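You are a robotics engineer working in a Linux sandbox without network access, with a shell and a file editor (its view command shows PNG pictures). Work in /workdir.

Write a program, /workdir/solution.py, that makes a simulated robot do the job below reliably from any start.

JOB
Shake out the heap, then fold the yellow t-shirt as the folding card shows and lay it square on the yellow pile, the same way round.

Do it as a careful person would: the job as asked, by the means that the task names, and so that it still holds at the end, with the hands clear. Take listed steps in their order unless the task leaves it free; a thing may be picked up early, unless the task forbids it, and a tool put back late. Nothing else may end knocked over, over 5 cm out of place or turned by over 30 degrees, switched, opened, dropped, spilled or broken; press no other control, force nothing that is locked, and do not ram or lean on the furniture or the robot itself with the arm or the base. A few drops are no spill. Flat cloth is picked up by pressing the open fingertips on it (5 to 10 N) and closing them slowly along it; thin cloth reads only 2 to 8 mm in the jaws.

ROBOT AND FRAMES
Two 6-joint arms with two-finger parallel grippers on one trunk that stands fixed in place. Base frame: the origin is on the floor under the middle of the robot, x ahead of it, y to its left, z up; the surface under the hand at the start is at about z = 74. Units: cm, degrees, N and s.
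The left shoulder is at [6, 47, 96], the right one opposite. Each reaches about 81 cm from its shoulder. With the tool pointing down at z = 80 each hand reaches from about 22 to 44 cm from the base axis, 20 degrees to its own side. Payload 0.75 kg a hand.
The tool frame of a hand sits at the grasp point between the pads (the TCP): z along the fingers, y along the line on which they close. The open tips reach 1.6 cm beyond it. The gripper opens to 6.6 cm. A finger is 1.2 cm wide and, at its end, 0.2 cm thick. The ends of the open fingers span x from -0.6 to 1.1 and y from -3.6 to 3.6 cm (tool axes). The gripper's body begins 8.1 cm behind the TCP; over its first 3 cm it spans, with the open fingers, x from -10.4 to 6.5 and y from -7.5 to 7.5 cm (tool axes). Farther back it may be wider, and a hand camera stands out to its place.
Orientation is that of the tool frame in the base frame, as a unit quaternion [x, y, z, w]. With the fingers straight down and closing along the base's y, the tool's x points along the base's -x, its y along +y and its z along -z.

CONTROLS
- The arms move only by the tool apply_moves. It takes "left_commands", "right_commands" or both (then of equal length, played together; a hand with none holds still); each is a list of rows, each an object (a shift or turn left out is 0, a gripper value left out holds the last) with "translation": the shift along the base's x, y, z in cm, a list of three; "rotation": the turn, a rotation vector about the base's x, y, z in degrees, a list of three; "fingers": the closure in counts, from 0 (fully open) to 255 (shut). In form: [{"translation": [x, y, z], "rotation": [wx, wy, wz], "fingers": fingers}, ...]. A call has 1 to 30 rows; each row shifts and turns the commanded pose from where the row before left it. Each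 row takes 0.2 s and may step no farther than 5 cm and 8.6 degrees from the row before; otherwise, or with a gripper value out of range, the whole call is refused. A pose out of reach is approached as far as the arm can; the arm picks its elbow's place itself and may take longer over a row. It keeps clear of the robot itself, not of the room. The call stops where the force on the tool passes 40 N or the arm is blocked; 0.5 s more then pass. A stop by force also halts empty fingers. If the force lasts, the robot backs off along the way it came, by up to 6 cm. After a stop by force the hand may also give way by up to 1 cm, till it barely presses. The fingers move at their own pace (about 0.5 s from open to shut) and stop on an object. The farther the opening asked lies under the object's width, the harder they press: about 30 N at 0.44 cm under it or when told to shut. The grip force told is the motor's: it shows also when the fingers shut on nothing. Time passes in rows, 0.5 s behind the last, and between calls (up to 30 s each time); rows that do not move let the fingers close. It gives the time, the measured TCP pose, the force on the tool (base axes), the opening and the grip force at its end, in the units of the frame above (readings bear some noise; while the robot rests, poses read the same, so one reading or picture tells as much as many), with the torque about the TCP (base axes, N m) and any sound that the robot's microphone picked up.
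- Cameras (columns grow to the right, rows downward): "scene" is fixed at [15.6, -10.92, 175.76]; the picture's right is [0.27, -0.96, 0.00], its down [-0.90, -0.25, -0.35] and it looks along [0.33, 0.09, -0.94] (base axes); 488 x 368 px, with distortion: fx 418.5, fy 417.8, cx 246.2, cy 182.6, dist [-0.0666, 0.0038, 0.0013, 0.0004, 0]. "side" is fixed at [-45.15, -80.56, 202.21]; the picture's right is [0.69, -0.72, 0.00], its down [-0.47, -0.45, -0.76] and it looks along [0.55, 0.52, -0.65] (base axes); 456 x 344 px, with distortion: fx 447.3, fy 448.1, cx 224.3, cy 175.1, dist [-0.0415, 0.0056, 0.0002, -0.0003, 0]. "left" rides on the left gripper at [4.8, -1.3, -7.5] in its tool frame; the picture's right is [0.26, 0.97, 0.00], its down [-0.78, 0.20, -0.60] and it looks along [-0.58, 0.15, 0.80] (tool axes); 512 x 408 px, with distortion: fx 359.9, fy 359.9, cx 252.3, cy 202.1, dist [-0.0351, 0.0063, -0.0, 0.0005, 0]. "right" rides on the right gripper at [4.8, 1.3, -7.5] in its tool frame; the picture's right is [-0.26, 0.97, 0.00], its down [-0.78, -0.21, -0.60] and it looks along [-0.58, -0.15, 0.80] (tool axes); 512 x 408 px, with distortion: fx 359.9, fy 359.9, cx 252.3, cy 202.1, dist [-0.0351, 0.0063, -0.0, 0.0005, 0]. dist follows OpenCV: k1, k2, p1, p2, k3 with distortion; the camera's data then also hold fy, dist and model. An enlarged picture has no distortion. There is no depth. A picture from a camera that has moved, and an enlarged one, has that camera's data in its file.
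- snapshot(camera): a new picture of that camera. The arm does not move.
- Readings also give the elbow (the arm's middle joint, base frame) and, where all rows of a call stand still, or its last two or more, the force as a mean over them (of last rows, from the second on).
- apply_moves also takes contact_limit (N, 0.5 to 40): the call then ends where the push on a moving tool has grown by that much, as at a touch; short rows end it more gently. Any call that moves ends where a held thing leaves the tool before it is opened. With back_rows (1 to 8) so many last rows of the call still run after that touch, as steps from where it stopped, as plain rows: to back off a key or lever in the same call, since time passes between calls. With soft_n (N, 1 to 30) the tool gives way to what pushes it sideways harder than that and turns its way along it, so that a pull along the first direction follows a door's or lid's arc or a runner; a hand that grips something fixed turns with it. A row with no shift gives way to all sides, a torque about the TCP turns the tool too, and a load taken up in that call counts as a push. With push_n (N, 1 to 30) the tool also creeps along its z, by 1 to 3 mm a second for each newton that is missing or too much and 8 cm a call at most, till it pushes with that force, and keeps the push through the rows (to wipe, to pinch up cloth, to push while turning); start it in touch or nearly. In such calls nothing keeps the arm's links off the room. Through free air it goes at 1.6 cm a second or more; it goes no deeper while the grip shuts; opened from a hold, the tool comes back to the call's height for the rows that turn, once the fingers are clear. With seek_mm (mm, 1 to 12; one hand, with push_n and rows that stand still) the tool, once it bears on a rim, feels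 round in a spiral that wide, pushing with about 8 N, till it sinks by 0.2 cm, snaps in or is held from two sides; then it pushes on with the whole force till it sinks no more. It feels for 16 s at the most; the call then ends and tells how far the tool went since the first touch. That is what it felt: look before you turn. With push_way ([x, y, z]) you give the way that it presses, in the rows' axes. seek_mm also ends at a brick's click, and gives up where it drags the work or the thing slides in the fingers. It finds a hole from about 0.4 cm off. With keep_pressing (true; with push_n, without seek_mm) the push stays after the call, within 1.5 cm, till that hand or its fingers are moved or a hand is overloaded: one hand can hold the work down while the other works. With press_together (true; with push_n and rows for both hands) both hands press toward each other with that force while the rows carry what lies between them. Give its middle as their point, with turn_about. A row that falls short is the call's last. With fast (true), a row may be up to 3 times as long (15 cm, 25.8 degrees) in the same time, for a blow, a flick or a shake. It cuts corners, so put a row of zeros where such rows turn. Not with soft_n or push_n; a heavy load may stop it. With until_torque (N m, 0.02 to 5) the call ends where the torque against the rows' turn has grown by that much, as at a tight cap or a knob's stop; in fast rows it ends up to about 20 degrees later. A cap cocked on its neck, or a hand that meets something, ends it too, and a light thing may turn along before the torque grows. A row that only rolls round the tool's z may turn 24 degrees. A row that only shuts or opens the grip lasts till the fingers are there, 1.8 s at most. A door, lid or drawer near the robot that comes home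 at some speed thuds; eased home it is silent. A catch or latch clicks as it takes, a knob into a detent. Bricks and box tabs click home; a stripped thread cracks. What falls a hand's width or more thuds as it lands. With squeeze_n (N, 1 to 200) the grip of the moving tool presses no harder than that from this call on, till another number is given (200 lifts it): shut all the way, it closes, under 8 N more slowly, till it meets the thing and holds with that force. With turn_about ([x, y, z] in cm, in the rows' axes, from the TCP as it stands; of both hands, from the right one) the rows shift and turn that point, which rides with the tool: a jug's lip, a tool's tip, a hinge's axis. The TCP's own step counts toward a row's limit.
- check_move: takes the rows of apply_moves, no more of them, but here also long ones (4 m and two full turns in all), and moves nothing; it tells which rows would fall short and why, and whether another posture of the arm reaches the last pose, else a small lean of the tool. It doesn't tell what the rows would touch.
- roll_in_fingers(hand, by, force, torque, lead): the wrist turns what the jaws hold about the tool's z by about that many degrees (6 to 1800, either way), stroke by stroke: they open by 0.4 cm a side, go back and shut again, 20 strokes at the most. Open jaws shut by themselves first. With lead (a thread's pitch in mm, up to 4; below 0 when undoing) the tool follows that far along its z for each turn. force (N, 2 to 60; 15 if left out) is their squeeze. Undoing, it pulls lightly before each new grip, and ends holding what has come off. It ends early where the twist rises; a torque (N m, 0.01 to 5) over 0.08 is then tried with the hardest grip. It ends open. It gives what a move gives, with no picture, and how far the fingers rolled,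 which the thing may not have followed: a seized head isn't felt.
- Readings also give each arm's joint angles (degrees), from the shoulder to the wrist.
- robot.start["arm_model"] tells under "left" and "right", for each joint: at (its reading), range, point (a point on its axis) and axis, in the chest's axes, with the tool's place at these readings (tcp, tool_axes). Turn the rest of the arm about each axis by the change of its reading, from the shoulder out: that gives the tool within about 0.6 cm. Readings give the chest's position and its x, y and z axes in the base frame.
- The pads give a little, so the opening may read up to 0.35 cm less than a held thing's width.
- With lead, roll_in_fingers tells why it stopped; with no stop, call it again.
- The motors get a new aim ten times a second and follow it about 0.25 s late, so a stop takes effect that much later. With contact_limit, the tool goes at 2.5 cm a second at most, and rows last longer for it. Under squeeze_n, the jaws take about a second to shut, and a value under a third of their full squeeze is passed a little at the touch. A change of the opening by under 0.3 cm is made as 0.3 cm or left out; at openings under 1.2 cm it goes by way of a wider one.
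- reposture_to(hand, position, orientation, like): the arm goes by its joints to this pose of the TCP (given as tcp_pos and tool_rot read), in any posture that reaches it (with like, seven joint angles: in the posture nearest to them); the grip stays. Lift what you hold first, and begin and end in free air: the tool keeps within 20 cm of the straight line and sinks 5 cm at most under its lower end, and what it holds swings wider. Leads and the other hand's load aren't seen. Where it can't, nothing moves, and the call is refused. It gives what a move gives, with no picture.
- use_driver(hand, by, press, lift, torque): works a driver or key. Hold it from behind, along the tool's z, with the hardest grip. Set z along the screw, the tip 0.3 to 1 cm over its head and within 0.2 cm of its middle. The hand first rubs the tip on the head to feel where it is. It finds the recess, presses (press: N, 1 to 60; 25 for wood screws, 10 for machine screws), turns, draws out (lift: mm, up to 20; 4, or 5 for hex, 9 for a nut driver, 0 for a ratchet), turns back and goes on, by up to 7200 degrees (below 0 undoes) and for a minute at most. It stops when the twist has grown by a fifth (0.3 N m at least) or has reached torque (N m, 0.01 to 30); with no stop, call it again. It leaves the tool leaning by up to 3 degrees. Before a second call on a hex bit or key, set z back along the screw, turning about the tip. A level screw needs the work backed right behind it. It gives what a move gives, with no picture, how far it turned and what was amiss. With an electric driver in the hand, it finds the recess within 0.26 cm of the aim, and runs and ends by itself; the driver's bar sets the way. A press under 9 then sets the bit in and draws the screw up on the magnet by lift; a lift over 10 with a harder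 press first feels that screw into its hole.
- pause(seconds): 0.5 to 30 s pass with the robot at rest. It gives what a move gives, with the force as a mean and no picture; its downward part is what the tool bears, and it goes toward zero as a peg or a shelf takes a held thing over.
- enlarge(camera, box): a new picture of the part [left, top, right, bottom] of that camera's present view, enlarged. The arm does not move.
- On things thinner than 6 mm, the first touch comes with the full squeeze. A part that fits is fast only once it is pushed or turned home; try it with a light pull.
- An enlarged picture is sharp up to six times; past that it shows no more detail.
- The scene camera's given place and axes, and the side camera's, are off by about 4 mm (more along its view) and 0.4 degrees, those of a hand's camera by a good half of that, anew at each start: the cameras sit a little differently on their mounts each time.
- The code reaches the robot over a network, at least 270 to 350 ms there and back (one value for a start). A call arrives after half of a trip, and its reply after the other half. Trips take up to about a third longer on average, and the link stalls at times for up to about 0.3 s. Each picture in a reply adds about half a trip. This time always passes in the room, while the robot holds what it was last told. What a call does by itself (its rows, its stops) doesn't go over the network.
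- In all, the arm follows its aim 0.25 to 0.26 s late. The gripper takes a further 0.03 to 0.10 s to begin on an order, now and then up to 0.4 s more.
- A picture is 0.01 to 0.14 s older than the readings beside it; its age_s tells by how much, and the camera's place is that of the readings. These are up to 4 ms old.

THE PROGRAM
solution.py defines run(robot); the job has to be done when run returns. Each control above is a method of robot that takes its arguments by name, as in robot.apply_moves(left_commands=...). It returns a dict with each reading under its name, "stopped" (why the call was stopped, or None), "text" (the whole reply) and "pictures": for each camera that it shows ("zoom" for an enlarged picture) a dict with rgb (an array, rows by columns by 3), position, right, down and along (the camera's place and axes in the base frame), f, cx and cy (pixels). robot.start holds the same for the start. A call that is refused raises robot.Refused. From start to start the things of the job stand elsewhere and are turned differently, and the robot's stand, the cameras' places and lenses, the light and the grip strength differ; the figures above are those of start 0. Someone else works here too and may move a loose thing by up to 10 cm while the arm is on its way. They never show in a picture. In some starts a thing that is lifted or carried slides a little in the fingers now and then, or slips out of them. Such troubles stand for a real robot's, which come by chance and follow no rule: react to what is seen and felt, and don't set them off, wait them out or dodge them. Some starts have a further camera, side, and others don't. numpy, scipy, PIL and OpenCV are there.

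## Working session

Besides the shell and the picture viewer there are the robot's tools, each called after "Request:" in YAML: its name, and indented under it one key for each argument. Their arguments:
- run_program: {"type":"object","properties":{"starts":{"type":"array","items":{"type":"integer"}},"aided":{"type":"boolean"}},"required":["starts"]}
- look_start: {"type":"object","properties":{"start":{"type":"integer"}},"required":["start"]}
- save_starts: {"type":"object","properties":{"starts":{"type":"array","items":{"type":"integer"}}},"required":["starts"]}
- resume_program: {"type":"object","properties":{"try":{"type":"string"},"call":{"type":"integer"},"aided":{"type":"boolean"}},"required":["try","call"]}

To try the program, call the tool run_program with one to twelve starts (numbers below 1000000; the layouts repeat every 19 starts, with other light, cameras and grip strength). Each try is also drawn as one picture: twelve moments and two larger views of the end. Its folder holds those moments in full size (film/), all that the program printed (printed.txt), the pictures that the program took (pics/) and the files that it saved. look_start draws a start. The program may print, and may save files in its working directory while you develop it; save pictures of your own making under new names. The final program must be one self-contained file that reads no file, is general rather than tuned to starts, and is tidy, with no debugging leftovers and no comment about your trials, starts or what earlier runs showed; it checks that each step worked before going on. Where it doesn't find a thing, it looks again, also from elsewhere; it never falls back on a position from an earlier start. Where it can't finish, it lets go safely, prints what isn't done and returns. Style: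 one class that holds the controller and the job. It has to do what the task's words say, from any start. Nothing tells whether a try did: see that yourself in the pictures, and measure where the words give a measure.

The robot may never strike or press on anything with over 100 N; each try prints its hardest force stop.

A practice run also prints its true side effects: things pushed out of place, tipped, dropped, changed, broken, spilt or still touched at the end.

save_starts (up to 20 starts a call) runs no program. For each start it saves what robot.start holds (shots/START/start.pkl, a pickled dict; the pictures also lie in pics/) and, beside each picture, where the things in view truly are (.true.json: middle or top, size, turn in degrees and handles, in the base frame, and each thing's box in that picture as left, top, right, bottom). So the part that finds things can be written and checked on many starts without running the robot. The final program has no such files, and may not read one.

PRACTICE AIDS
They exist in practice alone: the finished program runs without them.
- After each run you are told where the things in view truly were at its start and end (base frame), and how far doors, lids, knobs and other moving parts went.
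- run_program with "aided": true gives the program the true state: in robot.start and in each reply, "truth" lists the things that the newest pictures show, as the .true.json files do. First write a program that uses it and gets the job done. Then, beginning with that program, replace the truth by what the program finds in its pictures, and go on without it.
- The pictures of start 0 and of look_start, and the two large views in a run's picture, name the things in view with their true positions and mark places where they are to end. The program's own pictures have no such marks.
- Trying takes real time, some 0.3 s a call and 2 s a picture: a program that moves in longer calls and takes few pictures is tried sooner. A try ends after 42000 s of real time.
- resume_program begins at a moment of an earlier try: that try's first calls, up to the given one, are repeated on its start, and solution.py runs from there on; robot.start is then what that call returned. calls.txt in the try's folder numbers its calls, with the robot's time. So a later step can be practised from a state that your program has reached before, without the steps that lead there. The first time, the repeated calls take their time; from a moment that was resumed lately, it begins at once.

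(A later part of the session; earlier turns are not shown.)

```bash
cd /workdir && ls && ls dev src && wc -l src/*.py dev/*.py && cat src/a_base.py
```

```text
__pycache__
dev
pics
runs
shots
solution.py
src
start0
tmp
dev:
_e.py
b.sh
b_job_v2.py
build.sh
core0.py
core1.py
core2.py
e1.py
e2.py
e2s.py
e3.py
e4.py
e5.py
e6.py
e7.py
e8.py
geo.py
mock.py
mock2.py
mock3.py
mont.py
pinches.py
rev.py
see0.py
show.py
v1.py
v2.py
wrap.py
x.py

src:
a_base.py
b_job.py
   399 src/a_base.py
   710 src/b_job.py
    37 dev/_e.py
   693 dev/b_job_v2.py
    85 dev/core0.py
   137 dev/core1.py
   180 dev/core2.py
    22 dev/e1.py
    27 dev/e2.py
    14 dev/e2s.py
    82 dev/e3.py
    33 dev/e4.py
   153 dev/e5.py
    17 dev/e6.py
    29 dev/e7.py
    31 dev/e8.py
    26 dev/geo.py
    30 dev/mock.py
    36 dev/mock2.py
    11 dev/mock3.py
    14 dev/mont.py
    10 dev/pinches.py
    31 dev/rev.py
    25 dev/see0.py
    14 dev/show.py
    15 dev/v1.py
    26 dev/v2.py
   118 dev/wrap.py
    23 dev/x.py
  3028 total
"""Shake out a t-shirt, fold it as the card shows and lay it square on its pile.

Lengths are in cm and angles in degrees. A hand's pose is six numbers: the place
of its fingertips, the lean of its fingers (a vector in the table's plane) and
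its twist (the bearing of the side that faces away from its camera).
"""
from contextlib import suppress
from itertools import islice, product
from types import SimpleNamespace

import cv2
import numpy as np
from scipy import ndimage
from scipy.spatial import cKDTree
from scipy.spatial.transform import Rotation
from scipy.stats import siegelslopes

HANDS = ('left', 'right')
TABLE = 74.0
UP, RISE = np.eye(3)[2], np.eye(6)[2]
ROBOT_FRONT = 19.4
SHOULDER = {'left': np.array([6.0, 47.0, 96.0]), 'right': np.array([6.0, -47.0, 96.0])}
PARKED = {'left': (20, 62, 104), 'right': (20, -66, 104)}
UPPER_ARM, FOREARM, HAND, FINGERTIP = 30.6, 30.0, 21.6, 1.6
FULL_OPENING, PLAIN_SPEED = 6.6, 4.5
FINGERS_DOWN = Rotation.from_quat([0, 1, 0, 0])
LEANS = np.array(sorted(np.arange(-60, 130.5, 0.5), key=abs))

# Likely errors: five joints of each arm, then the scene camera's place and direction.
ERROR_SIZES = np.r_[np.radians([1.5, 1.0, 1.0, 3.5, 2.0] * 2), [0.4] * 3, np.radians([0.4] * 3)]

# The flat shirt, as (across, toward the collar) from the middle between its sleeve tips.
HALF_OUTLINE = np.array([(0, 10.6), (5.8, 12.5), (14.7, 8.8), (21, 5), (26, 0),
                         (21, -7.8), (17, -7), (16, -35), (0, -35)])
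OUTLINE = np.vstack([HALF_OUTLINE, HALF_OUTLINE[-2:0:-1] * (-1, 1)])
SLEEVE_TIP, HEM_CORNER = HALF_OUTLINE[4], HALF_OUTLINE[7]

# A folded shirt, as (across, toward the collar) from its middle.
FOLDED_HALF = np.array([10.1, 12.2])
PRINT_BELOW_MIDDLE = 3.1
PILE_TOP = TABLE + 4.1

# Pictures are redrawn as top views on this grid.
PIXELS, FAR_LEFT, GRID_SHAPE = 5, np.array([90.0, 65.0]), (400, 680)


def expect(condition, complaint):
    if not condition:
        raise RuntimeError(complaint)


def norm(v):
    return np.linalg.norm(v, axis=-1)


def unit(v):
    return np.asarray(v, float) / np.maximum(norm(v), 1e-9)[..., None]


def heading(angle):
    return np.stack([np.cos(np.radians(angle)), np.sin(np.radians(angle))], -1)


def bearing(v):
    return np.degrees(np.arctan2(v[1], v[0]))


def wrap(angle, period=360):
    return (angle + period / 2) % period - period / 2


def at(point, z):
    return np.array([point[0], point[1], z], float)


def axes(angle):
    """Rows: a shirt's across and collar directions, when its collar points along angle."""
    return np.array([heading(angle + 90), heading(angle)])


def place(local, frame):
    """From a shirt's own coordinates to the table's; frame is (x, y, collar bearing)."""
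    return frame[:2] + np.asarray(local) @ axes(frame[2])


def local(points, frame):
    return (np.asarray(points)[..., :2] - frame[:2]) @ axes(frame[2]).T


# ---------------------------------------------------------------- arm geometry

def swing(lean):
    lean = np.asarray(lean, float)
    return Rotation.from_rotvec(np.stack([lean[..., 1], -lean[..., 0], 0 * lean[..., 0]], -1), degrees=True)


def lean_of(direction):
    return unit(direction[:2]) * np.degrees(np.arctan2(norm(direction[:2]), -direction[2]))


def orientation(pose):
    return swing(pose[3:5]) * Rotation.from_euler('z', pose[5], degrees=True) * FINGERS_DOWN


def outward(hand, point):
    return bearing(np.asarray(point)[:2] - SHOULDER[hand][:2])


def limbs(hand, tip, direction):
    """The wrist as seen from the shoulder, and the forearm's direction."""
    wrist = tip - HAND * direction - SHOULDER[hand]
    span = norm(wrist)
    bend = np.arccos(np.clip((FOREARM ** 2 + span ** 2 - UPPER_ARM ** 2) / (2 * FOREARM * span), -1, 1))
    pitch = (np.arctan2(wrist[..., 2], norm(wrist[..., :2])) - bend)[..., None]
    return wrist, np.concatenate([unit(wrist[..., :2]) * np.cos(pitch), np.sin(pitch)], -1)


def arm_can(hand, tip, leans, stretch=57.5):
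    """For each lean: the arm reaches tip, and its wrist stays bent downward."""
    direction = swing(leans).apply(-UP)
    wrist, forearm = limbs(hand, tip, direction)
    straight = (direction * forearm).sum(-1)
    downward = (np.cross(forearm, direction) * np.cross(UP, wrist)).sum(-1) > 0
    return ((norm(wrist) <= stretch) & (norm(wrist[..., :2]) > 14) & downward
            & (straight < np.cos(np.radians(15))) & (straight > -0.4))


def within_reach(hand, pose):
    """The nearest pose that the arm can take: leaning first, and only then falling short."""
    pose = np.array(pose, float)
    for _ in range(200):
        away = pose[:3] - SHOULDER[hand]
        leans = pose[3:5] + LEANS[:, None] * unit(away[:2])
        for stretch in (57.5, 58.2, 58.8):
            possible = arm_can(hand, pose[:3], leans, stretch)
            if possible.any():
                pose[3:5] = leans[possible.argmax()]
                return pose
        pose[:2] -= 0.25 * unit(away[:2]) * np.sign(norm(away) - 45)
    return pose


def bulk(hand, pose):
    """Balls that enclose a gripper and its forearm: their middles and radii."""
    rotation = orientation(pose)
    wrist, forearm = limbs(hand, pose[:3], rotation.apply(UP))
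    gripper = pose[:3] + rotation.apply([(0, 0, -11), (0, 0, -16), (-7, 0, -12)])
    middles = np.vstack([gripper, SHOULDER[hand] + wrist - np.array([[0], [8], [16]]) * forearm])
    return middles, np.array([6.3, 6.3, 3.5, 5, 4.5, 4.5])


def clearance(one, other):
    return (norm(one[0][:, None] - other[0]) - one[1][:, None] - other[1]).min()


def resampled(route, where, marks=None):
    marks = np.linspace(0, 1, len(route)) if marks is None else marks
    return np.stack([np.interp(where, marks, column) for column in np.transpose(route)], -1)


def arc(start, end, height):
    """Poses from start to end along half an ellipse."""
    angle = np.linspace(0, np.pi, 13)[1:, None]
    return start + (end - start) * (1 - np.cos(angle)) / 2 + np.sin(angle) * height * RISE


def error_terms(hand, tip, direction, camera):
    """How errors of the arms' joints and of the camera's mount shift a hand in the picture, and turn it."""
    wrist, forearm = limbs(hand, tip, direction)
    level = unit(np.cross(UP, wrist))
    joint_axes = np.array([UP, level, level, forearm, unit(np.cross(forearm, direction))])
    pivots = SHOULDER[hand] + np.array([0 * UP, 0 * UP, wrist - FOREARM * forearm, wrist, wrist])
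    own = slice(5 * HANDS.index(hand), 5 * HANDS.index(hand) + 5)
    shift, turn = np.zeros((2, 3, len(ERROR_SIZES)))
    shift[:, own], turn[:, own] = np.cross(joint_axes, tip - pivots).T, joint_axes.T
    ray = tip - camera
    shift[:, 10:] = np.hstack([np.eye(3), np.cross(np.eye(3), ray).T])
    return shift[:2] - np.outer(ray[:2] / ray[2], shift[2]), turn


def fit_errors(terms, measured):
    """The most plausible errors that explain the measurements; stray ones count for little."""
    terms, measured = np.array(terms) * ERROR_SIZES / 0.12, np.array(measured) / 0.12
    weight = np.ones(len(measured))
    for _ in range(10):
        errors = np.linalg.solve(terms.T * weight @ terms + np.eye(len(ERROR_SIZES)), terms.T * weight @ measured)
        weight = 1 / (1 + ((terms @ errors - measured) / 2) ** 2)
    return errors * ERROR_SIZES


# ---------------------------------------------------------------- pictures

def to_cell(points):
    return ((FAR_LEFT - np.asarray(points)[..., :2]) * PIXELS)[..., ::-1]


def from_cell(cells):
    return FAR_LEFT - np.asarray(cells)[..., ::-1] / PIXELS


GRID = from_cell(np.stack(np.meshgrid(np.arange(GRID_SHAPE[1]), np.arange(GRID_SHAPE[0])), -1))


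def sample(image, points):
    cells = np.moveaxis(to_cell(points)[..., ::-1], -1, 0)
    return ndimage.map_coordinates(image.astype(np.float32), cells.reshape(2, -1), order=1).reshape(cells.shape[1:])


def disc(radius):
    size = 2 * round(radius * PIXELS) + 1
    return cv2.getStructuringElement(cv2.MORPH_ELLIPSE, (size, size))


def grow(mask, radius):
    return cv2.dilate(mask.astype(np.uint8), disc(radius)) > 0


def shrink(mask, radius):
    return cv2.erode(mask.astype(np.uint8), disc(radius)) > 0


def depth_in(mask):
    """Distance from the mask's border: positive inside it, negative outside."""
    inside, outside = (cv2.distanceTransform(m.astype(np.uint8), cv2.DIST_L2, 5) for m in (mask, ~mask))
    return (inside - outside - np.where(mask, 0.5, -0.5)) / PIXELS


def largest(mask):
    labels, count = ndimage.label(mask)
    return labels == 1 + np.bincount(labels.ravel())[1:].argmax() if count else mask


def border(mask):
    return mask & ~ndimage.binary_erosion(mask)


def project(picture, points):
    offset = np.asarray(points, float) - picture['position']
    x, y = (offset @ picture[axis] / (offset @ picture['along']) for axis in ('right', 'down'))
    if picture.get('dist') is not None:
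        k1, k2, p1, p2, k3 = picture['dist']
        r2 = x * x + y * y
        gain = 1 + k1 * r2 + k2 * r2 ** 2 + k3 * r2 ** 3
        x, y = (x * gain + 2 * p1 * x * y + p2 * (r2 + 2 * x * x),
                y * gain + p1 * (r2 + 2 * y * y) + 2 * p2 * x * y)
    return np.stack([picture['f'] * x + picture['cx'], picture.get('fy', picture['f']) * y + picture['cy']], -1)


def wood_tint(green, tint, seen):
    """The table's tint at each brightness: it fades where sunlight nearly blinds the camera."""
    even = ndimage.maximum_filter(green, 7) - ndimage.minimum_filter(green, 7) < 0.13 * green
    plain = seen & even & (green > 60)
    counts = np.histogram2d(green[plain], tint[plain], [np.arange(0, 261, 4), np.arange(0.1, 0.581, 0.01)])[0]
    counts = ndimage.gaussian_filter(counts, (0.7, 1.2))
    first, commonest = np.unravel_index(counts.argmax(), counts.shape)
    ridge = np.zeros(len(counts))
    for levels in (range(first, len(counts)), range(first, -1, -1)):
        index = commonest
        for level in levels:
            lowest = max(index - 4, 0)
            near = counts[level, lowest:index + 4]
            if near.max() > 4:
                index = lowest + near.argmax()
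            ridge[level] = 0.105 + 0.01 * index
    return np.interp(green, np.arange(2, 260, 4), ndimage.gaussian_filter1d(ridge, 1))


def top_view(picture, z=TABLE + 0.4):
    """The picture as seen from straight above at height z, sorted by colour."""
    points = np.dstack([GRID, np.full(GRID_SHAPE, z)])
    pixels = project(picture, points).astype(np.float32)
    ahead = unit(points - picture['position']) @ picture['along'] > 0.6
    seen = ahead & ((pixels > 1) & (pixels < np.array(picture['rgb'].shape[1::-1]) - 2)).all(-1)
    rgb = cv2.remap(picture['rgb'], pixels[..., 0], pixels[..., 1], cv2.INTER_LINEAR, borderMode=cv2.BORDER_REPLICATE)
    red, green, blue = np.moveaxis(cv2.GaussianBlur(rgb.astype(np.float32), (0, 0), 0.9) + 2, -1, 0)
    tint = np.log(green / blue)
    excess = tint - wood_tint(green, tint, seen)
    white = max(np.percentile(green[seen], 99.9), 215)
    warm = seen & (red > 0.97 * green)
    yellow = warm & (green > 30) & (excess > np.clip(0.0033 * (white - green), 0.035, 0.19))
    wood = warm & ~yellow & (green > 45) & (excess > -0.13) & (tint > 0.14)
    purple = seen & (tint < -0.12) & (red > 1.1 * green)
    return SimpleNamespace(rgb=rgb, green=green, seen=seen, yellow=yellow, wood=wood, purple=purple)


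def find_fingertips(picture, tip, rotation):
    """Where an enlarged picture shows the end of the shut fingers, at the height of tip."""
    red, _, blue = np.moveaxis(cv2.GaussianBlur(picture['rgb'].astype(np.float32), (0, 0), 1.5) + 2, -1, 0)
    warmth, background = np.log(red / blue), np.percentile(red, 70)
    darkest = red <= np.percentile(red, 5)
    grey = (abs(warmth - np.median(warmth[darkest]) - 0.05) < 0.3) & (red < 0.72 * background)
    pixels = np.argwhere(largest(ndimage.binary_opening(grey, iterations=2)))[:, ::-1]
    if len(pixels) < 200:
        return None
    origin, behind, beside = project(picture, [tip, tip - rotation.apply(UP), tip + rotation.apply([1, 0, 0])])
    basis = np.array([origin - behind, beside - origin])
    along, across = np.linalg.solve(basis.T, (pixels - origin).T)
    end = np.sort(along)[-10]
    across = across[abs(along - end + 0.5) < 0.08]
    if len(across) < 5 or not 1.05 < np.ptp(across) < 2.0:
        return None
    u, v = origin + np.array([end, (across.min() + across.max()) / 2 + 0.1]) @ basis
    ray = (np.array(picture['along']) + np.array(picture['right']) * (u - picture['cx']) / picture['f']
           + np.array(picture['down']) * (v - picture['cy']) / picture['f'])
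    found = picture['position'] + ray * (tip[2] - picture['position'][2]) / ray[2]
    return found[:2] if norm(found - tip) < 4.5 else None


def find_front_edge(view):
    """The table's front edge, as its distance from the robot and the bearing of its normal.

    It is the clearest straight change of colour between the robot and the cloth.
    """
    red, green, blue = np.moveaxis(np.log(view.rgb + 4.0), -1, 0)
    cloth = largest(shrink(view.yellow, 1))
    angles, distances, along = np.arange(-54.0, 55.0), np.arange(16, 48, 0.25), np.arange(-50.0, 50.0)
    lines = np.array([distances[:, None, None] * heading(a) + along[:, None] * heading(a + 90) for a in angles])
    wood = sample(view.wood & shrink(view.seen, 1.5) & ~grow(cloth, 2), lines)[:, 8:] > 0.5
    change = 0
    for shade, step in ((green, 0.3), (red - green, 0.05), (green - blue, 0.2)):
        values = sample(shade, lines)
        change += (np.clip((values[:, 6:-2] - values[:, 2:-6]) / step, -1, 1) * wood).sum(-1) ** 2
    distances = distances[4:-4]
    possible = (distances > ROBOT_FRONT) & (distances < (GRID[cloth] @ heading(angles).T).min(0, initial=40)[:, None])
    score = change * distances * possible * (change == ndimage.maximum_filter(change, (5, 9)))
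    row, column = np.unravel_index(score.argmax(), score.shape)
    return distances[column], angles[row]


def find_folded(view, near=None):
    """The frame of the folded shirt whose print shows in a view at its height, or None."""
    cloth = ndimage.binary_fill_holes(view.yellow | view.purple)
    evidence = ndimage.gaussian_filter(cloth.astype(np.float32) - (~cloth & view.wood), 1.5)
    steps = np.linspace(-1, 1, 13)[:, None]
    sides = [(steps * (0, 8) + (9.8 * sign, 0), (sign, 0)) for sign in (1, -1)]
    sides += [(steps * (7.5, 0) + (0, 11.6 * sign - 0.3), (0, sign)) for sign in (1, -1)]
    rim, away = np.vstack([p for p, _ in sides]), np.repeat([d for _, d in sides], len(steps), 0)
    offsets = np.linspace(0.3, 2.1, 7)[:, None, None] * away
    labels, count = ndimage.label(view.purple & cloth)
    best, best_score = None, 0.45
    for label in range(1, count + 1):
        spot = GRID[labels == label]
        if not 18 < len(spot) / PIXELS ** 2 < 42 or (near is not None and norm(spot.mean(0) - near[:2]) > 20):
            continue
        frames = np.array([np.r_[spot.mean(0) + PRINT_BELOW_MIDDLE * heading(a), a] for a in np.arange(-180, 180, 0.5)])
        contrast = sample(evidence, np.array([[place(rim - offsets, f), place(rim + offsets, f)] for f in frames]))
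        score = ndimage.gaussian_filter1d((contrast[:, 0] - contrast[:, 1]).mean((1, 2)) / 2, 3, mode='wrap')
        if score.max() > best_score:
            best, best_score = frames[score.argmax()], score.max()
    return best


def register(points, outline, frame, hold_turn=0.0):
    """Fit a frame so that the points lie on the outline. Returns it and the points' distances."""
    tree, frame = cKDTree(outline), np.array(frame, float)
    for scale in np.geomspace(4, 0.7, 60):
        own = local(points, frame)
        distance, nearest = tree.query(own)
        weight = 1 / (1 + (distance / scale) ** 2)
        weight /= weight.sum()
        here, there = own - weight @ own, outline[nearest] - weight @ outline[nearest]
        turn = np.arctan2(weight @ (here[:, 0] * there[:, 1] - here[:, 1] * there[:, 0]),
                          weight @ (here * there).sum(-1) + hold_turn)
        middle = place(weight @ own, frame)
        frame[2] += np.degrees(turn)
        frame[:2] = middle - (weight @ outline[nearest]) @ axes(frame[2])
    return frame, distance


def traced(polygon, step=0.2):
    """Points all along a closed polygon."""
    return np.vstack([np.linspace(a, b, int(norm(b - a) / step) + 1, endpoint=False)
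                      for a, b in zip(polygon, np.roll(polygon, -1, 0))])


def furthest(points, direction):
    """The corner of a set of points that lies furthest in a direction."""
    reach = points @ unit(direction)
    return points[reach > reach.max() - 0.25].mean(0)


def loose_corner(shirt):
    """The far corner of the part that sticks out furthest from the body of the cloth."""
    radius = min(5.0, 0.8 * depth_in(shirt).max())
    body = largest(grow(shrink(shirt, radius), radius))
    length = -depth_in(body) * shirt
    end = GRID.reshape(-1, 2)[length.argmax()]
    part = shirt & (length > 0.4 * length.max()) & (norm(GRID - end) < 9)
    return furthest(GRID[part], unit(end - GRID[body].mean(0)) + (0.9, 0))


def half_spans(frame):
    """How far a folded shirt reaches from its middle along the table's x and y."""
    return FOLDED_HALF @ abs(axes(frame[2]))


def after_push(frame, way, length, turn):
    """Where a folded shirt gets to if it is pushed along the bearing way while it turns steadily."""
    return frame + np.r_[length * heading(way + turn / 2), turn]
```

```bash
cd /workdir && sed -n 1,380p src/b_job.py
```

```text
class ShirtFolder:
    """The controller and the job."""

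    def __init__(self, robot):
        self.robot, self.state = robot, robot.start
        self.scene = robot.start['pictures']['scene']
        self.errors = np.zeros(len(ERROR_SIZES))
        self.aim, self.sent, self.held = {}, {}, {}
        self.view = self.shirt = self.rim = self.free = self.edge = self.right_limit = None
        self.frame = self.pile = self.pile_home = None
        for hand in HANDS:
            self.resync(hand)

    # ------------------------------------------------------------ moving

    def call(self, control, **arguments):
        reply = getattr(self.robot, control)(**arguments)
        if 'left_tcp_pos' in reply:
            self.state = reply
        return reply

    def reading(self, hand):
        rotation = Rotation.from_quat(self.state[hand + '_tool_rot'])
        direction = rotation.apply(UP)
        tip, lean = self.state[hand + '_tcp_pos'] + FINGERTIP * direction, lean_of(direction)
        twist = bearing((swing(lean).inv() * rotation).apply([-1, 0, 0]))
        return np.r_[tip, lean, outward(hand, tip) + wrap(twist - outward(hand, tip))]

    def error(self, hand, pose):
        """What a pose that the motors read lacks, to be the pose that the scene camera sees."""
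        direction = swing(pose[3:5]).apply(-UP)
        shift, turn = error_terms(hand, pose[:3], direction, self.scene['position'])
        turned = Rotation.from_rotvec(turn @ self.errors).apply(direction)
        return np.r_[shift @ self.errors, 0, lean_of(turned) - pose[3:5], 0]

    def where(self, hand):
        return self.reading(hand) + self.error(hand, self.reading(hand))

    def for_motors(self, hand, pose):
        return within_reach(hand, pose - self.error(hand, within_reach(hand, pose)))

    def resync(self, hand):
        self.sent[hand], self.aim[hand] = self.reading(hand), self.where(hand)

    def made_up(self, hand):
        """The aim that makes up for how far the soft arm trails its command."""
        return self.aim[hand] + np.r_[np.clip(self.sent[hand] - self.reading(hand), -2.2, 2.2)[:3], 0, 0, 0]

    def raised(self, hands, height):
        return {hand: self.aim[hand] + height * RISE for hand in hands}

    def carrying(self, hand, point, lean=(0, 0), twist=None):
        """A pose at point, twisted as asked or as now, as far as that is easy on the wrist."""
        twist = self.aim[hand][5] if twist is None else twist
        return np.r_[point, lean, np.clip(twist, outward(hand, point) - 150, outward(hand, point) + 150)]

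    def rows(self, leg, hands, speed):
        """Rows for one leg: it may name poses for hands, an opening and a least number of rows."""
        routes = {hand: np.vstack([self.aim[hand], leg.get(hand, self.aim[hand])]) for hand in hands}
        count = max(len(route) + int(norm(np.diff(route * (3, 3, 3, 1, 1, 1), axis=0)).sum() / 6)
                    for route in routes.values())
        paths = {hand: np.array([self.sent[hand]] + [self.for_motors(hand, pose) if hand in leg else self.sent[hand]
                                                     for pose in resampled(route, np.linspace(0, 1, count)[1:])])
                 for hand, route in routes.items()}
        steps = np.diff(list(paths.values()), axis=1)
        turns = (norm(steps[..., 3:5]) + abs(steps[..., 5])) / (21 if speed > PLAIN_SPEED else 7.5)
        effort = np.r_[0, np.cumsum(np.maximum(norm(steps[..., :3]) / speed, turns).max(0) + 1e-6)]
        marks = np.linspace(0, effort[-1], 1 + max(int(np.ceil(effort[-1])), leg.get('rows', 1)))
        rows = {}
        for hand in hands:
            poses = resampled(paths[hand], marks, effort)
            turned = Rotation.concatenate([orientation(pose) for pose in poses])
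            shifts = np.diff(poses[:, :3] - FINGERTIP * turned.apply(UP), axis=0)
            rotations = (turned[1:] * turned[:-1].inv()).as_rotvec(degrees=True)
            rows[hand] = [{'translation': shift.tolist(), 'rotation': rotation.tolist()}
                          for shift, rotation in zip(shifts, rotations)]
            if 'opening' in leg:
                rows[hand][0]['fingers'] = round(255 * (1 - leg['opening'] / FULL_OPENING))
            self.aim[hand], self.sent[hand] = routes[hand][-1], poses[-1]
        return rows

    def move(self, *legs, speed=PLAIN_SPEED, **options):
        """Play legs one after another; speed is in cm a row. Raises if stopped or if a grip is lost."""
        hands = [hand for hand in HANDS if any(hand in leg for leg in legs)]
        parts = [self.rows(leg, hands, leg.get('speed', speed)) for leg in legs]
        rows = {hand + '_commands': [row for part in parts for row in part[hand]] for hand in hands}
        if max(leg.get('speed', speed) for leg in legs) > PLAIN_SPEED:
            options['fast'] = True
        for first in range(0, len(rows[hands[0] + '_commands']), 30):
            self.call('apply_moves', **{name: some[first:first + 30] for name, some in rows.items()}, **options)
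            if self.state['stopped']:
                break
        astray = [hand for hand in hands if norm((self.sent[hand] - self.reading(hand))[:3]) > 4.5]
        for hand in hands if self.state['stopped'] else astray:
            self.resync(hand)
        for hand in [hand for hand in self.held if self.state[hand + '_gripper_width'] < 0.02]:
            del self.held[hand]
            raise RuntimeError(f'the shirt slipped from the {hand} hand')
        expect(not self.state['stopped'], f"a move was stopped ({self.state['stopped']})")
        expect(not astray, 'a hand did not get where it was sent')

    def park(self, *hands):
        hands = hands or HANDS
        self.move({hand: self.aim[hand] + max(88 - self.aim[hand][2], 0) * RISE for hand in hands},
                  {hand: np.r_[PARKED[hand], 0, 0, outward(hand, PARKED[hand])] for hand in hands}, speed=12)

    def let_go(self, *hands, onward=(0, 0)):
        """Open the hands, lift them off the cloth and take them out of the view.

        With onward, they first stroke over the cloth by that much.
        """
        for hand in hands:
            self.held.pop(hand, None)
        stroked = {hand: self.aim[hand] + np.r_[onward, 0, 0, 0, 0] for hand in hands}
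        self.move({'opening': 3.5, 'rows': 2}, stroked, {hand: pose + 7 * RISE for hand, pose in stroked.items()}, speed=3)
        self.park(*hands)

    def press(self, hands, force, opening, sink):
        """Press the fingertips down, and open or shut them along the cloth."""
        self.move({hand: self.made_up(hand) - sink * RISE for hand in hands}, {'rows': 3}, {'opening': opening},
                  push_n=force, push_way=[0, 0, -1], squeeze_n=60)
        for hand in hands:
            self.sent[hand][2] = self.aim[hand][2] = self.reading(hand)[2] - 0.6

    def set_down(self, hands, how, way):
        if how == 'spread':
            self.held.clear()
            self.press(hands, 3, 4.0, 0.5)
        else:
            self.move({hand: self.made_up(hand) for hand in hands})
        self.let_go(*hands, onward=5 * way * (how == 'wipe'))

    def shake(self, *hands):
        down, up = self.raised(hands, -12), self.raised(hands, 0)
        self.move(down, {}, up, {}, down, {}, up, {}, speed=14)

    # ------------------------------------------------------------ looking

    def snapshot(self, camera):
        return self.call('snapshot', camera=camera)['pictures'][camera]

    def look(self):
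        """Find the pile, the shirt, and the part of the shirt's rim that shows against the table."""
        self.scene = self.snapshot('scene')
        self.view = view = top_view(self.scene)
        if 'left' not in self.held:
            pile = find_folded(top_view(self.scene, PILE_TOP), self.pile)
            self.pile = self.pile if pile is None else pile
        cloth = ndimage.binary_fill_holes(view.yellow | view.purple) & (GRID[..., 0] > ROBOT_FRONT)
        dark = view.green < 0.6 * ndimage.maximum_filter(view.green, 5 * PIXELS)
        hidden = grow(shrink(~cloth & (dark | ~view.wood), 0.4), 1.2)
        for z in (TABLE, PILE_TOP) if self.pile is not None else ():
            camera = np.array(self.scene['position'])
            spots = camera[:2] + (GRID - camera[:2]) * (camera[2] - z) / (camera[2] - TABLE)
            cover = (abs(local(spots, self.pile)) < FOLDED_HALF + 0.8).all(-1)
            cloth, hidden = cloth & ~cover, hidden | grow(cover, 0.6)
        self.shirt = grow(largest(shrink(cloth, 0.6)), 1.0) & cloth
        self.rim = GRID[border(self.shirt) & ~hidden]

    def find_shirt(self):
        for _ in range(3):
            self.look()
            if self.shirt.sum() > 100 * PIXELS ** 2:
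                return
        raise RuntimeError('the shirt is not to be seen')

    def survey(self):
        """Find the pile and the free part of the table, and learn where the hands truly are."""
        self.park()
        self.find_shirt()
        if self.pile is None:
            raise RuntimeError('the yellow pile is not to be seen')
        self.edge, turn = find_front_edge(self.view)
        if abs(turn) > 15:
            raise RuntimeError('the table does not lie in reach of both hands')
        self.free = self.view.wood | self.view.yellow | self.view.purple
        self.right_limit = self.find_right_limit()
        self.calibrate()
        if not sample(self.view.seen, [(self.edge + 8, self.right_limit - 4), (50, self.right_limit - 4)]).all():
            for y in (-25, -40, -55):
                self.move({'right': np.r_[24, y, 102, -15, 0, 0], 'opening': 0}, {}, speed=10)
                self.free |= self.view_from_hand('right').wood & ~shrink(self.view.seen, 1)
            self.right_limit = self.find_right_limit()
            self.park('right')

    def view_from_hand(self, hand):
        picture, pose = dict(self.snapshot(hand)), self.reading(hand)
        error = self.error(hand, pose)
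        turn = orientation(pose + error) * orientation(pose).inv()
        picture['position'] = pose[:3] + error[:3] + turn.apply(picture['position'] - pose[:3])
        for axis in ('right', 'down', 'along'):
            picture[axis] = turn.apply(picture[axis])
        return top_view(picture)

    def obstacles(self):
        return GRID[grow(shrink(~self.free, 1.0), 1.0) & (GRID[..., 0] > self.edge + 4)]

    def find_right_limit(self):
        x, y = self.obstacles().T
        return y[(x < 54) & (y < min(-10, GRID[self.shirt][:, 1].min() - 2))].max(initial=-65)

    def far_limit(self, right, left):
        """Where the free table ends, ahead of the robot, between two values of y."""
        x, y = self.obstacles().T
        return x[(x > 52) & (y > right) & (y < left)].min(initial=90)

    def pile_side(self):
        return self.pile[1] - half_spans(self.pile)[1] - 0.7

    def showing_poses(self, hand):
        """Varied poses in which the scene camera sees the fingertips from the side, over the table."""
        random, camera = np.random.default_rng(0), np.array(self.scene['position'])
        side = 1 if hand == 'left' else -1
        low, high = np.array([33, -15, 88]), np.array([min(52, self.far_limit(-20, 30) - 12), 32, 92])
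        backdrop = shrink(ndimage.binary_fill_holes(self.free) & (GRID[..., 0] > self.edge), 3)
        for _ in range(6000):
            tip = random.uniform(low, high) * (1, side, 1)
            lean = random.uniform(15, 55) * heading(random.uniform(0, 360))
            pose = np.r_[tip, lean, outward(hand, tip) + random.uniform(-50, 50)]
            sight = orientation(pose).inv().apply(unit(camera - tip))
            if (abs(sight[1]) > 0.7 and -0.6 < sight[0] < 0.2 and arm_can(hand, tip, lean[None])[0]
                    and sample(backdrop, camera + (tip - camera) * (camera[2] - TABLE) / (camera[2] - tip[2])) > 0.5):
                yield pose

    def calibrate(self):
        """Fit the arms' errors to where the scene camera sees the fingertips."""
        terms, measured = [], []
        for hand in HANDS:
            wanted = len(measured) + 2 * 11
            for pose in islice(self.showing_poses(hand), 25):
                self.move({hand: pose, 'opening': 0}, {}, speed=10)
                tip, rotation = self.reading(hand)[:3], orientation(self.reading(hand))
                pixels = project(self.scene, tip + 6 * np.array([(1, 0, 0), (-1, 0, 0), (0, 1, 0), (0, -1, 0)]))
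                box = np.clip([pixels.min(0), pixels.max(0)], 0, self.scene['rgb'].shape[1::-1]).astype(int)
                picture = self.call('enlarge', camera='scene', box=box.ravel().tolist())['pictures']['zoom']
                seen = find_fingertips(picture, tip, rotation)
                if seen is not None:
                    terms.extend(error_terms(hand, tip, rotation.apply(UP), self.scene['position'])[0])
                    measured.extend(seen - tip[:2])
                if len(measured) == wanted:
                    break
            self.park(hand)
        if measured:
            self.errors = fit_errors(terms, measured)
        for hand in HANDS:
            self.aim[hand] = self.sent[hand] + self.error(hand, self.sent[hand])

    # ------------------------------------------------------------ gripping cloth

    def pinches(self, hand, corner, deeper=0.0, closing=None, opening=3.5, margin=0.6, inset=1.2, least_turn=-96):
        """Poses near a corner with both fingertips level on the cloth, each with its cost and bulk.

        closing is the bearing along which the fingers should close; margin and inset are
        how far inside the rim the fingertips and the middle between them must be.
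        """
        depth, leans = depth_in(self.shirt) - deeper, np.arange(-10, 47, 2.0)
        spots = GRID[(norm(GRID - corner) < 5.5 + 2 * deeper) & (depth >= inset) & (GRID[..., 0] > self.edge + 1.2)][::2]
        error = self.error(hand, within_reach(hand, np.r_[corner, TABLE, 0, 0, 0]))[:3]
        for turn in np.arange(least_turn, 101, 8.0):
            twist = outward(hand, corner) + turn
            jaw = heading(twist + 90) * opening / 2
            fit = spots[np.minimum(sample(depth, spots + jaw), sample(depth, spots - jaw)) >= margin]
            tips = np.column_stack([fit, np.full(len(fit), TABLE)])
            askew = 0 if closing is None else abs(wrap(twist + 90 - closing, 180))
            cost = norm(fit - corner)[:, None] + 0.02 * abs(leans) + 0.003 * abs(turn) + 0.03 * askew
            cost[~arm_can(hand, tips[:, None] - error, leans[:, None] * heading(twist), 58.2)] = np.inf
            if np.isfinite(cost).any():
                spot, lean = np.unravel_index(cost.argmin(), cost.shape)
                pose = np.r_[tips[spot], leans[lean] * heading(twist), twist]
                yield SimpleNamespace(cost=cost.min(), pose=pose, bulk=bulk(hand, pose))

    def aimed_pinches(self, hand, spot, outer, tilt=0, leeway=30, turns=(-110, 110), lean=0):
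        """Poses at a spot that close along the bearing outer, with the finger on that side lower by tilt."""
        tip = at(spot, TABLE)
        error, leans = self.error(hand, within_reach(hand, np.r_[tip, 0, 0, 0]))[:3], np.arange(-24, 51, 2.0)
        for turn in np.arange(turns[0], turns[1] + 1, 3.0):
            twist = outward(hand, spot) + turn
            askew = wrap(twist + 90 - outer, 180)
            vectors = leans[:, None] * heading(twist) - tilt * heading(outer + askew)
            cost = 0.02 * abs(leans - lean) + 0.001 * abs(turn) + 0.04 * abs(askew)
            possible = np.flatnonzero(arm_can(hand, tip - error, vectors, 58.2) & (abs(askew) <= leeway))
            for index in possible[cost[possible].argsort()][::5]:
                pose = np.r_[tip, vectors[index], twist]
                yield SimpleNamespace(cost=cost[index], pose=pose, bulk=bulk(hand, pose))

    def plan_pinch(self, corners, deeper=0.0, **manner):
        return self.choose({hand: self.pinches(hand, corner, deeper, **manner) for hand, corner in corners.items()})

    def choose(self, corners):
        """The best of the hands' poses that keep the arms apart, or None."""
        options = list(corners.values())
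        holding = [bulk(hand, self.aim[hand]) for hand in self.held]
        for choice in sorted(product(*options), key=lambda some: sum(option.cost for option in some)):
            arms = holding + [option.bulk for option in choice]
            if len(arms) < 2 or clearance(*arms) > 0.5:
                return {hand: option.pose for hand, option in zip(corners, choice)}
        return None

    def pinch(self, grips, opening, force, thickness):
        """Press the open fingertips on the cloth and close them along it."""
        def above(height):
            return {hand: grip + height * RISE for hand, grip in grips.items()}

        self.move({**above(12), 'opening': opening, 'speed': 12}, {}, {**above(1.8 + thickness), 'speed': 3.5})
        self.press(grips, force, 0, 0.9)

    def take(self, find_corners, opening=3.5, force=6, thickness=0.0, **manner):
        """Pinch the corners that are found for the hands; after a miss, look again and reach further in."""
        for attempt in range(4):
            corners = {hand: corner for hand, corner in find_corners().items() if hand not in self.held}
            opening = max(opening, 2.5 + 0.5 * attempt)
            grips = self.plan_pinch(corners, 0.4 * attempt, opening=opening, **manner)
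            expect(grips, 'a corner of the shirt is out of reach')
            self.pinch(grips, opening, force, thickness)
            for hand in grips:
                if 0.14 < self.state[hand + '_gripper_width'] < 2:
                    self.held[hand] = self.where(hand)[:2] - corners[hand]
            missed = [hand for hand in grips if hand not in self.held]
            if not missed:
                return
            self.let_go(*missed)
            self.find_shirt()
        raise RuntimeError('the fingers did not catch the cloth')

    # ------------------------------------------------------------ shaking out

    def shake_out(self):
        """Go from corner to corner until the hands hold one side of the shirt, and lay it face down."""
        self.take_loose_corner()
        for _ in range(5):
            self.hang_and_trail()
            self.take(lambda: {'left': furthest(GRID[self.shirt], (0, 1))})
            self.hang_and_drape()
            span = GRID[self.shirt][:, 1].min(), self.where('left')[1]
            self.take(lambda: {'right': furthest(GRID[self.shirt], heading(35))})
            sleeve_and_hem = self.where('right')[1] > np.average(span, weights=(0.55, 0.45))
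            if sleeve_and_hem and self.lay_face_down():
                return
            if len(self.held) < 2:
                break
            self.move({'left': self.carrying('left', at(self.aim['left'] + (6, 0, 0, 0, 0, 0), TABLE + 2))})
            self.let_go('left')
        raise RuntimeError('the shirt did not come to lie open')

    def take_loose_corner(self):
        self.find_shirt()
        corner = loose_corner(self.shirt)
        grips = self.plan_pinch({'right': corner})
        if grips is None or norm(grips['right'][:2] - corner) > 3.3:
            self.take(lambda: {'left': loose_corner(self.shirt)})
            x = max(38, self.edge + 12)
            route = [(x, 5, 112), (x, -14, 112), (x, -14, 94)]
            self.move({**self.raised(['left'], 8), 'speed': 4}, *({'left': self.carrying('left', p)} for p in route),
                      {'left': self.carrying('left', (x, 3, TABLE + 2)), 'speed': 4}, speed=7)
            self.let_go('left')
            self.find_shirt()
            self.take(lambda: {'right': furthest(GRID[self.shirt], (0, 1))})
        else:
            self.take(lambda: {'right': loose_corner(self.shirt)})

    def hang_and_trail(self):
        """Shake the shirt by one corner, then trail it over the table so that its lowest corner lies free."""
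        x, first = max(40, self.edge + 14), min(self.pile_side() - 4, 10)
        last = max(first - 50, self.right_limit + 3)
        self.move({**self.raised(['right'], 8), 'speed': 4}, {'right': self.carrying('right', (41, -15, 142))}, speed=10)
        self.shake('right')
        self.move({'right': self.carrying('right', (x, first, 132)), 'speed': 7}, {},
                  {'right': self.carrying('right', (x, first, 125))},
                  {'right': self.carrying('right', (x, last, TABLE + 65 - first + last))})
        self.find_shirt()

    def hang_and_drape(self):
        """Shake the shirt by two opposite corners and drape it so that a third lies free."""
        gap = np.clip(norm((self.where('left') - self.where('right'))[:3]) + 6, 30, 49.5)
        y = min(self.pile_side() - 3, max(8, self.right_limit + 55))

        def both(x, z, slack=0):
            return {'left': self.carrying('left', (x, y, z)), 'right': self.carrying('right', (x, y - gap + slack, z))}
```

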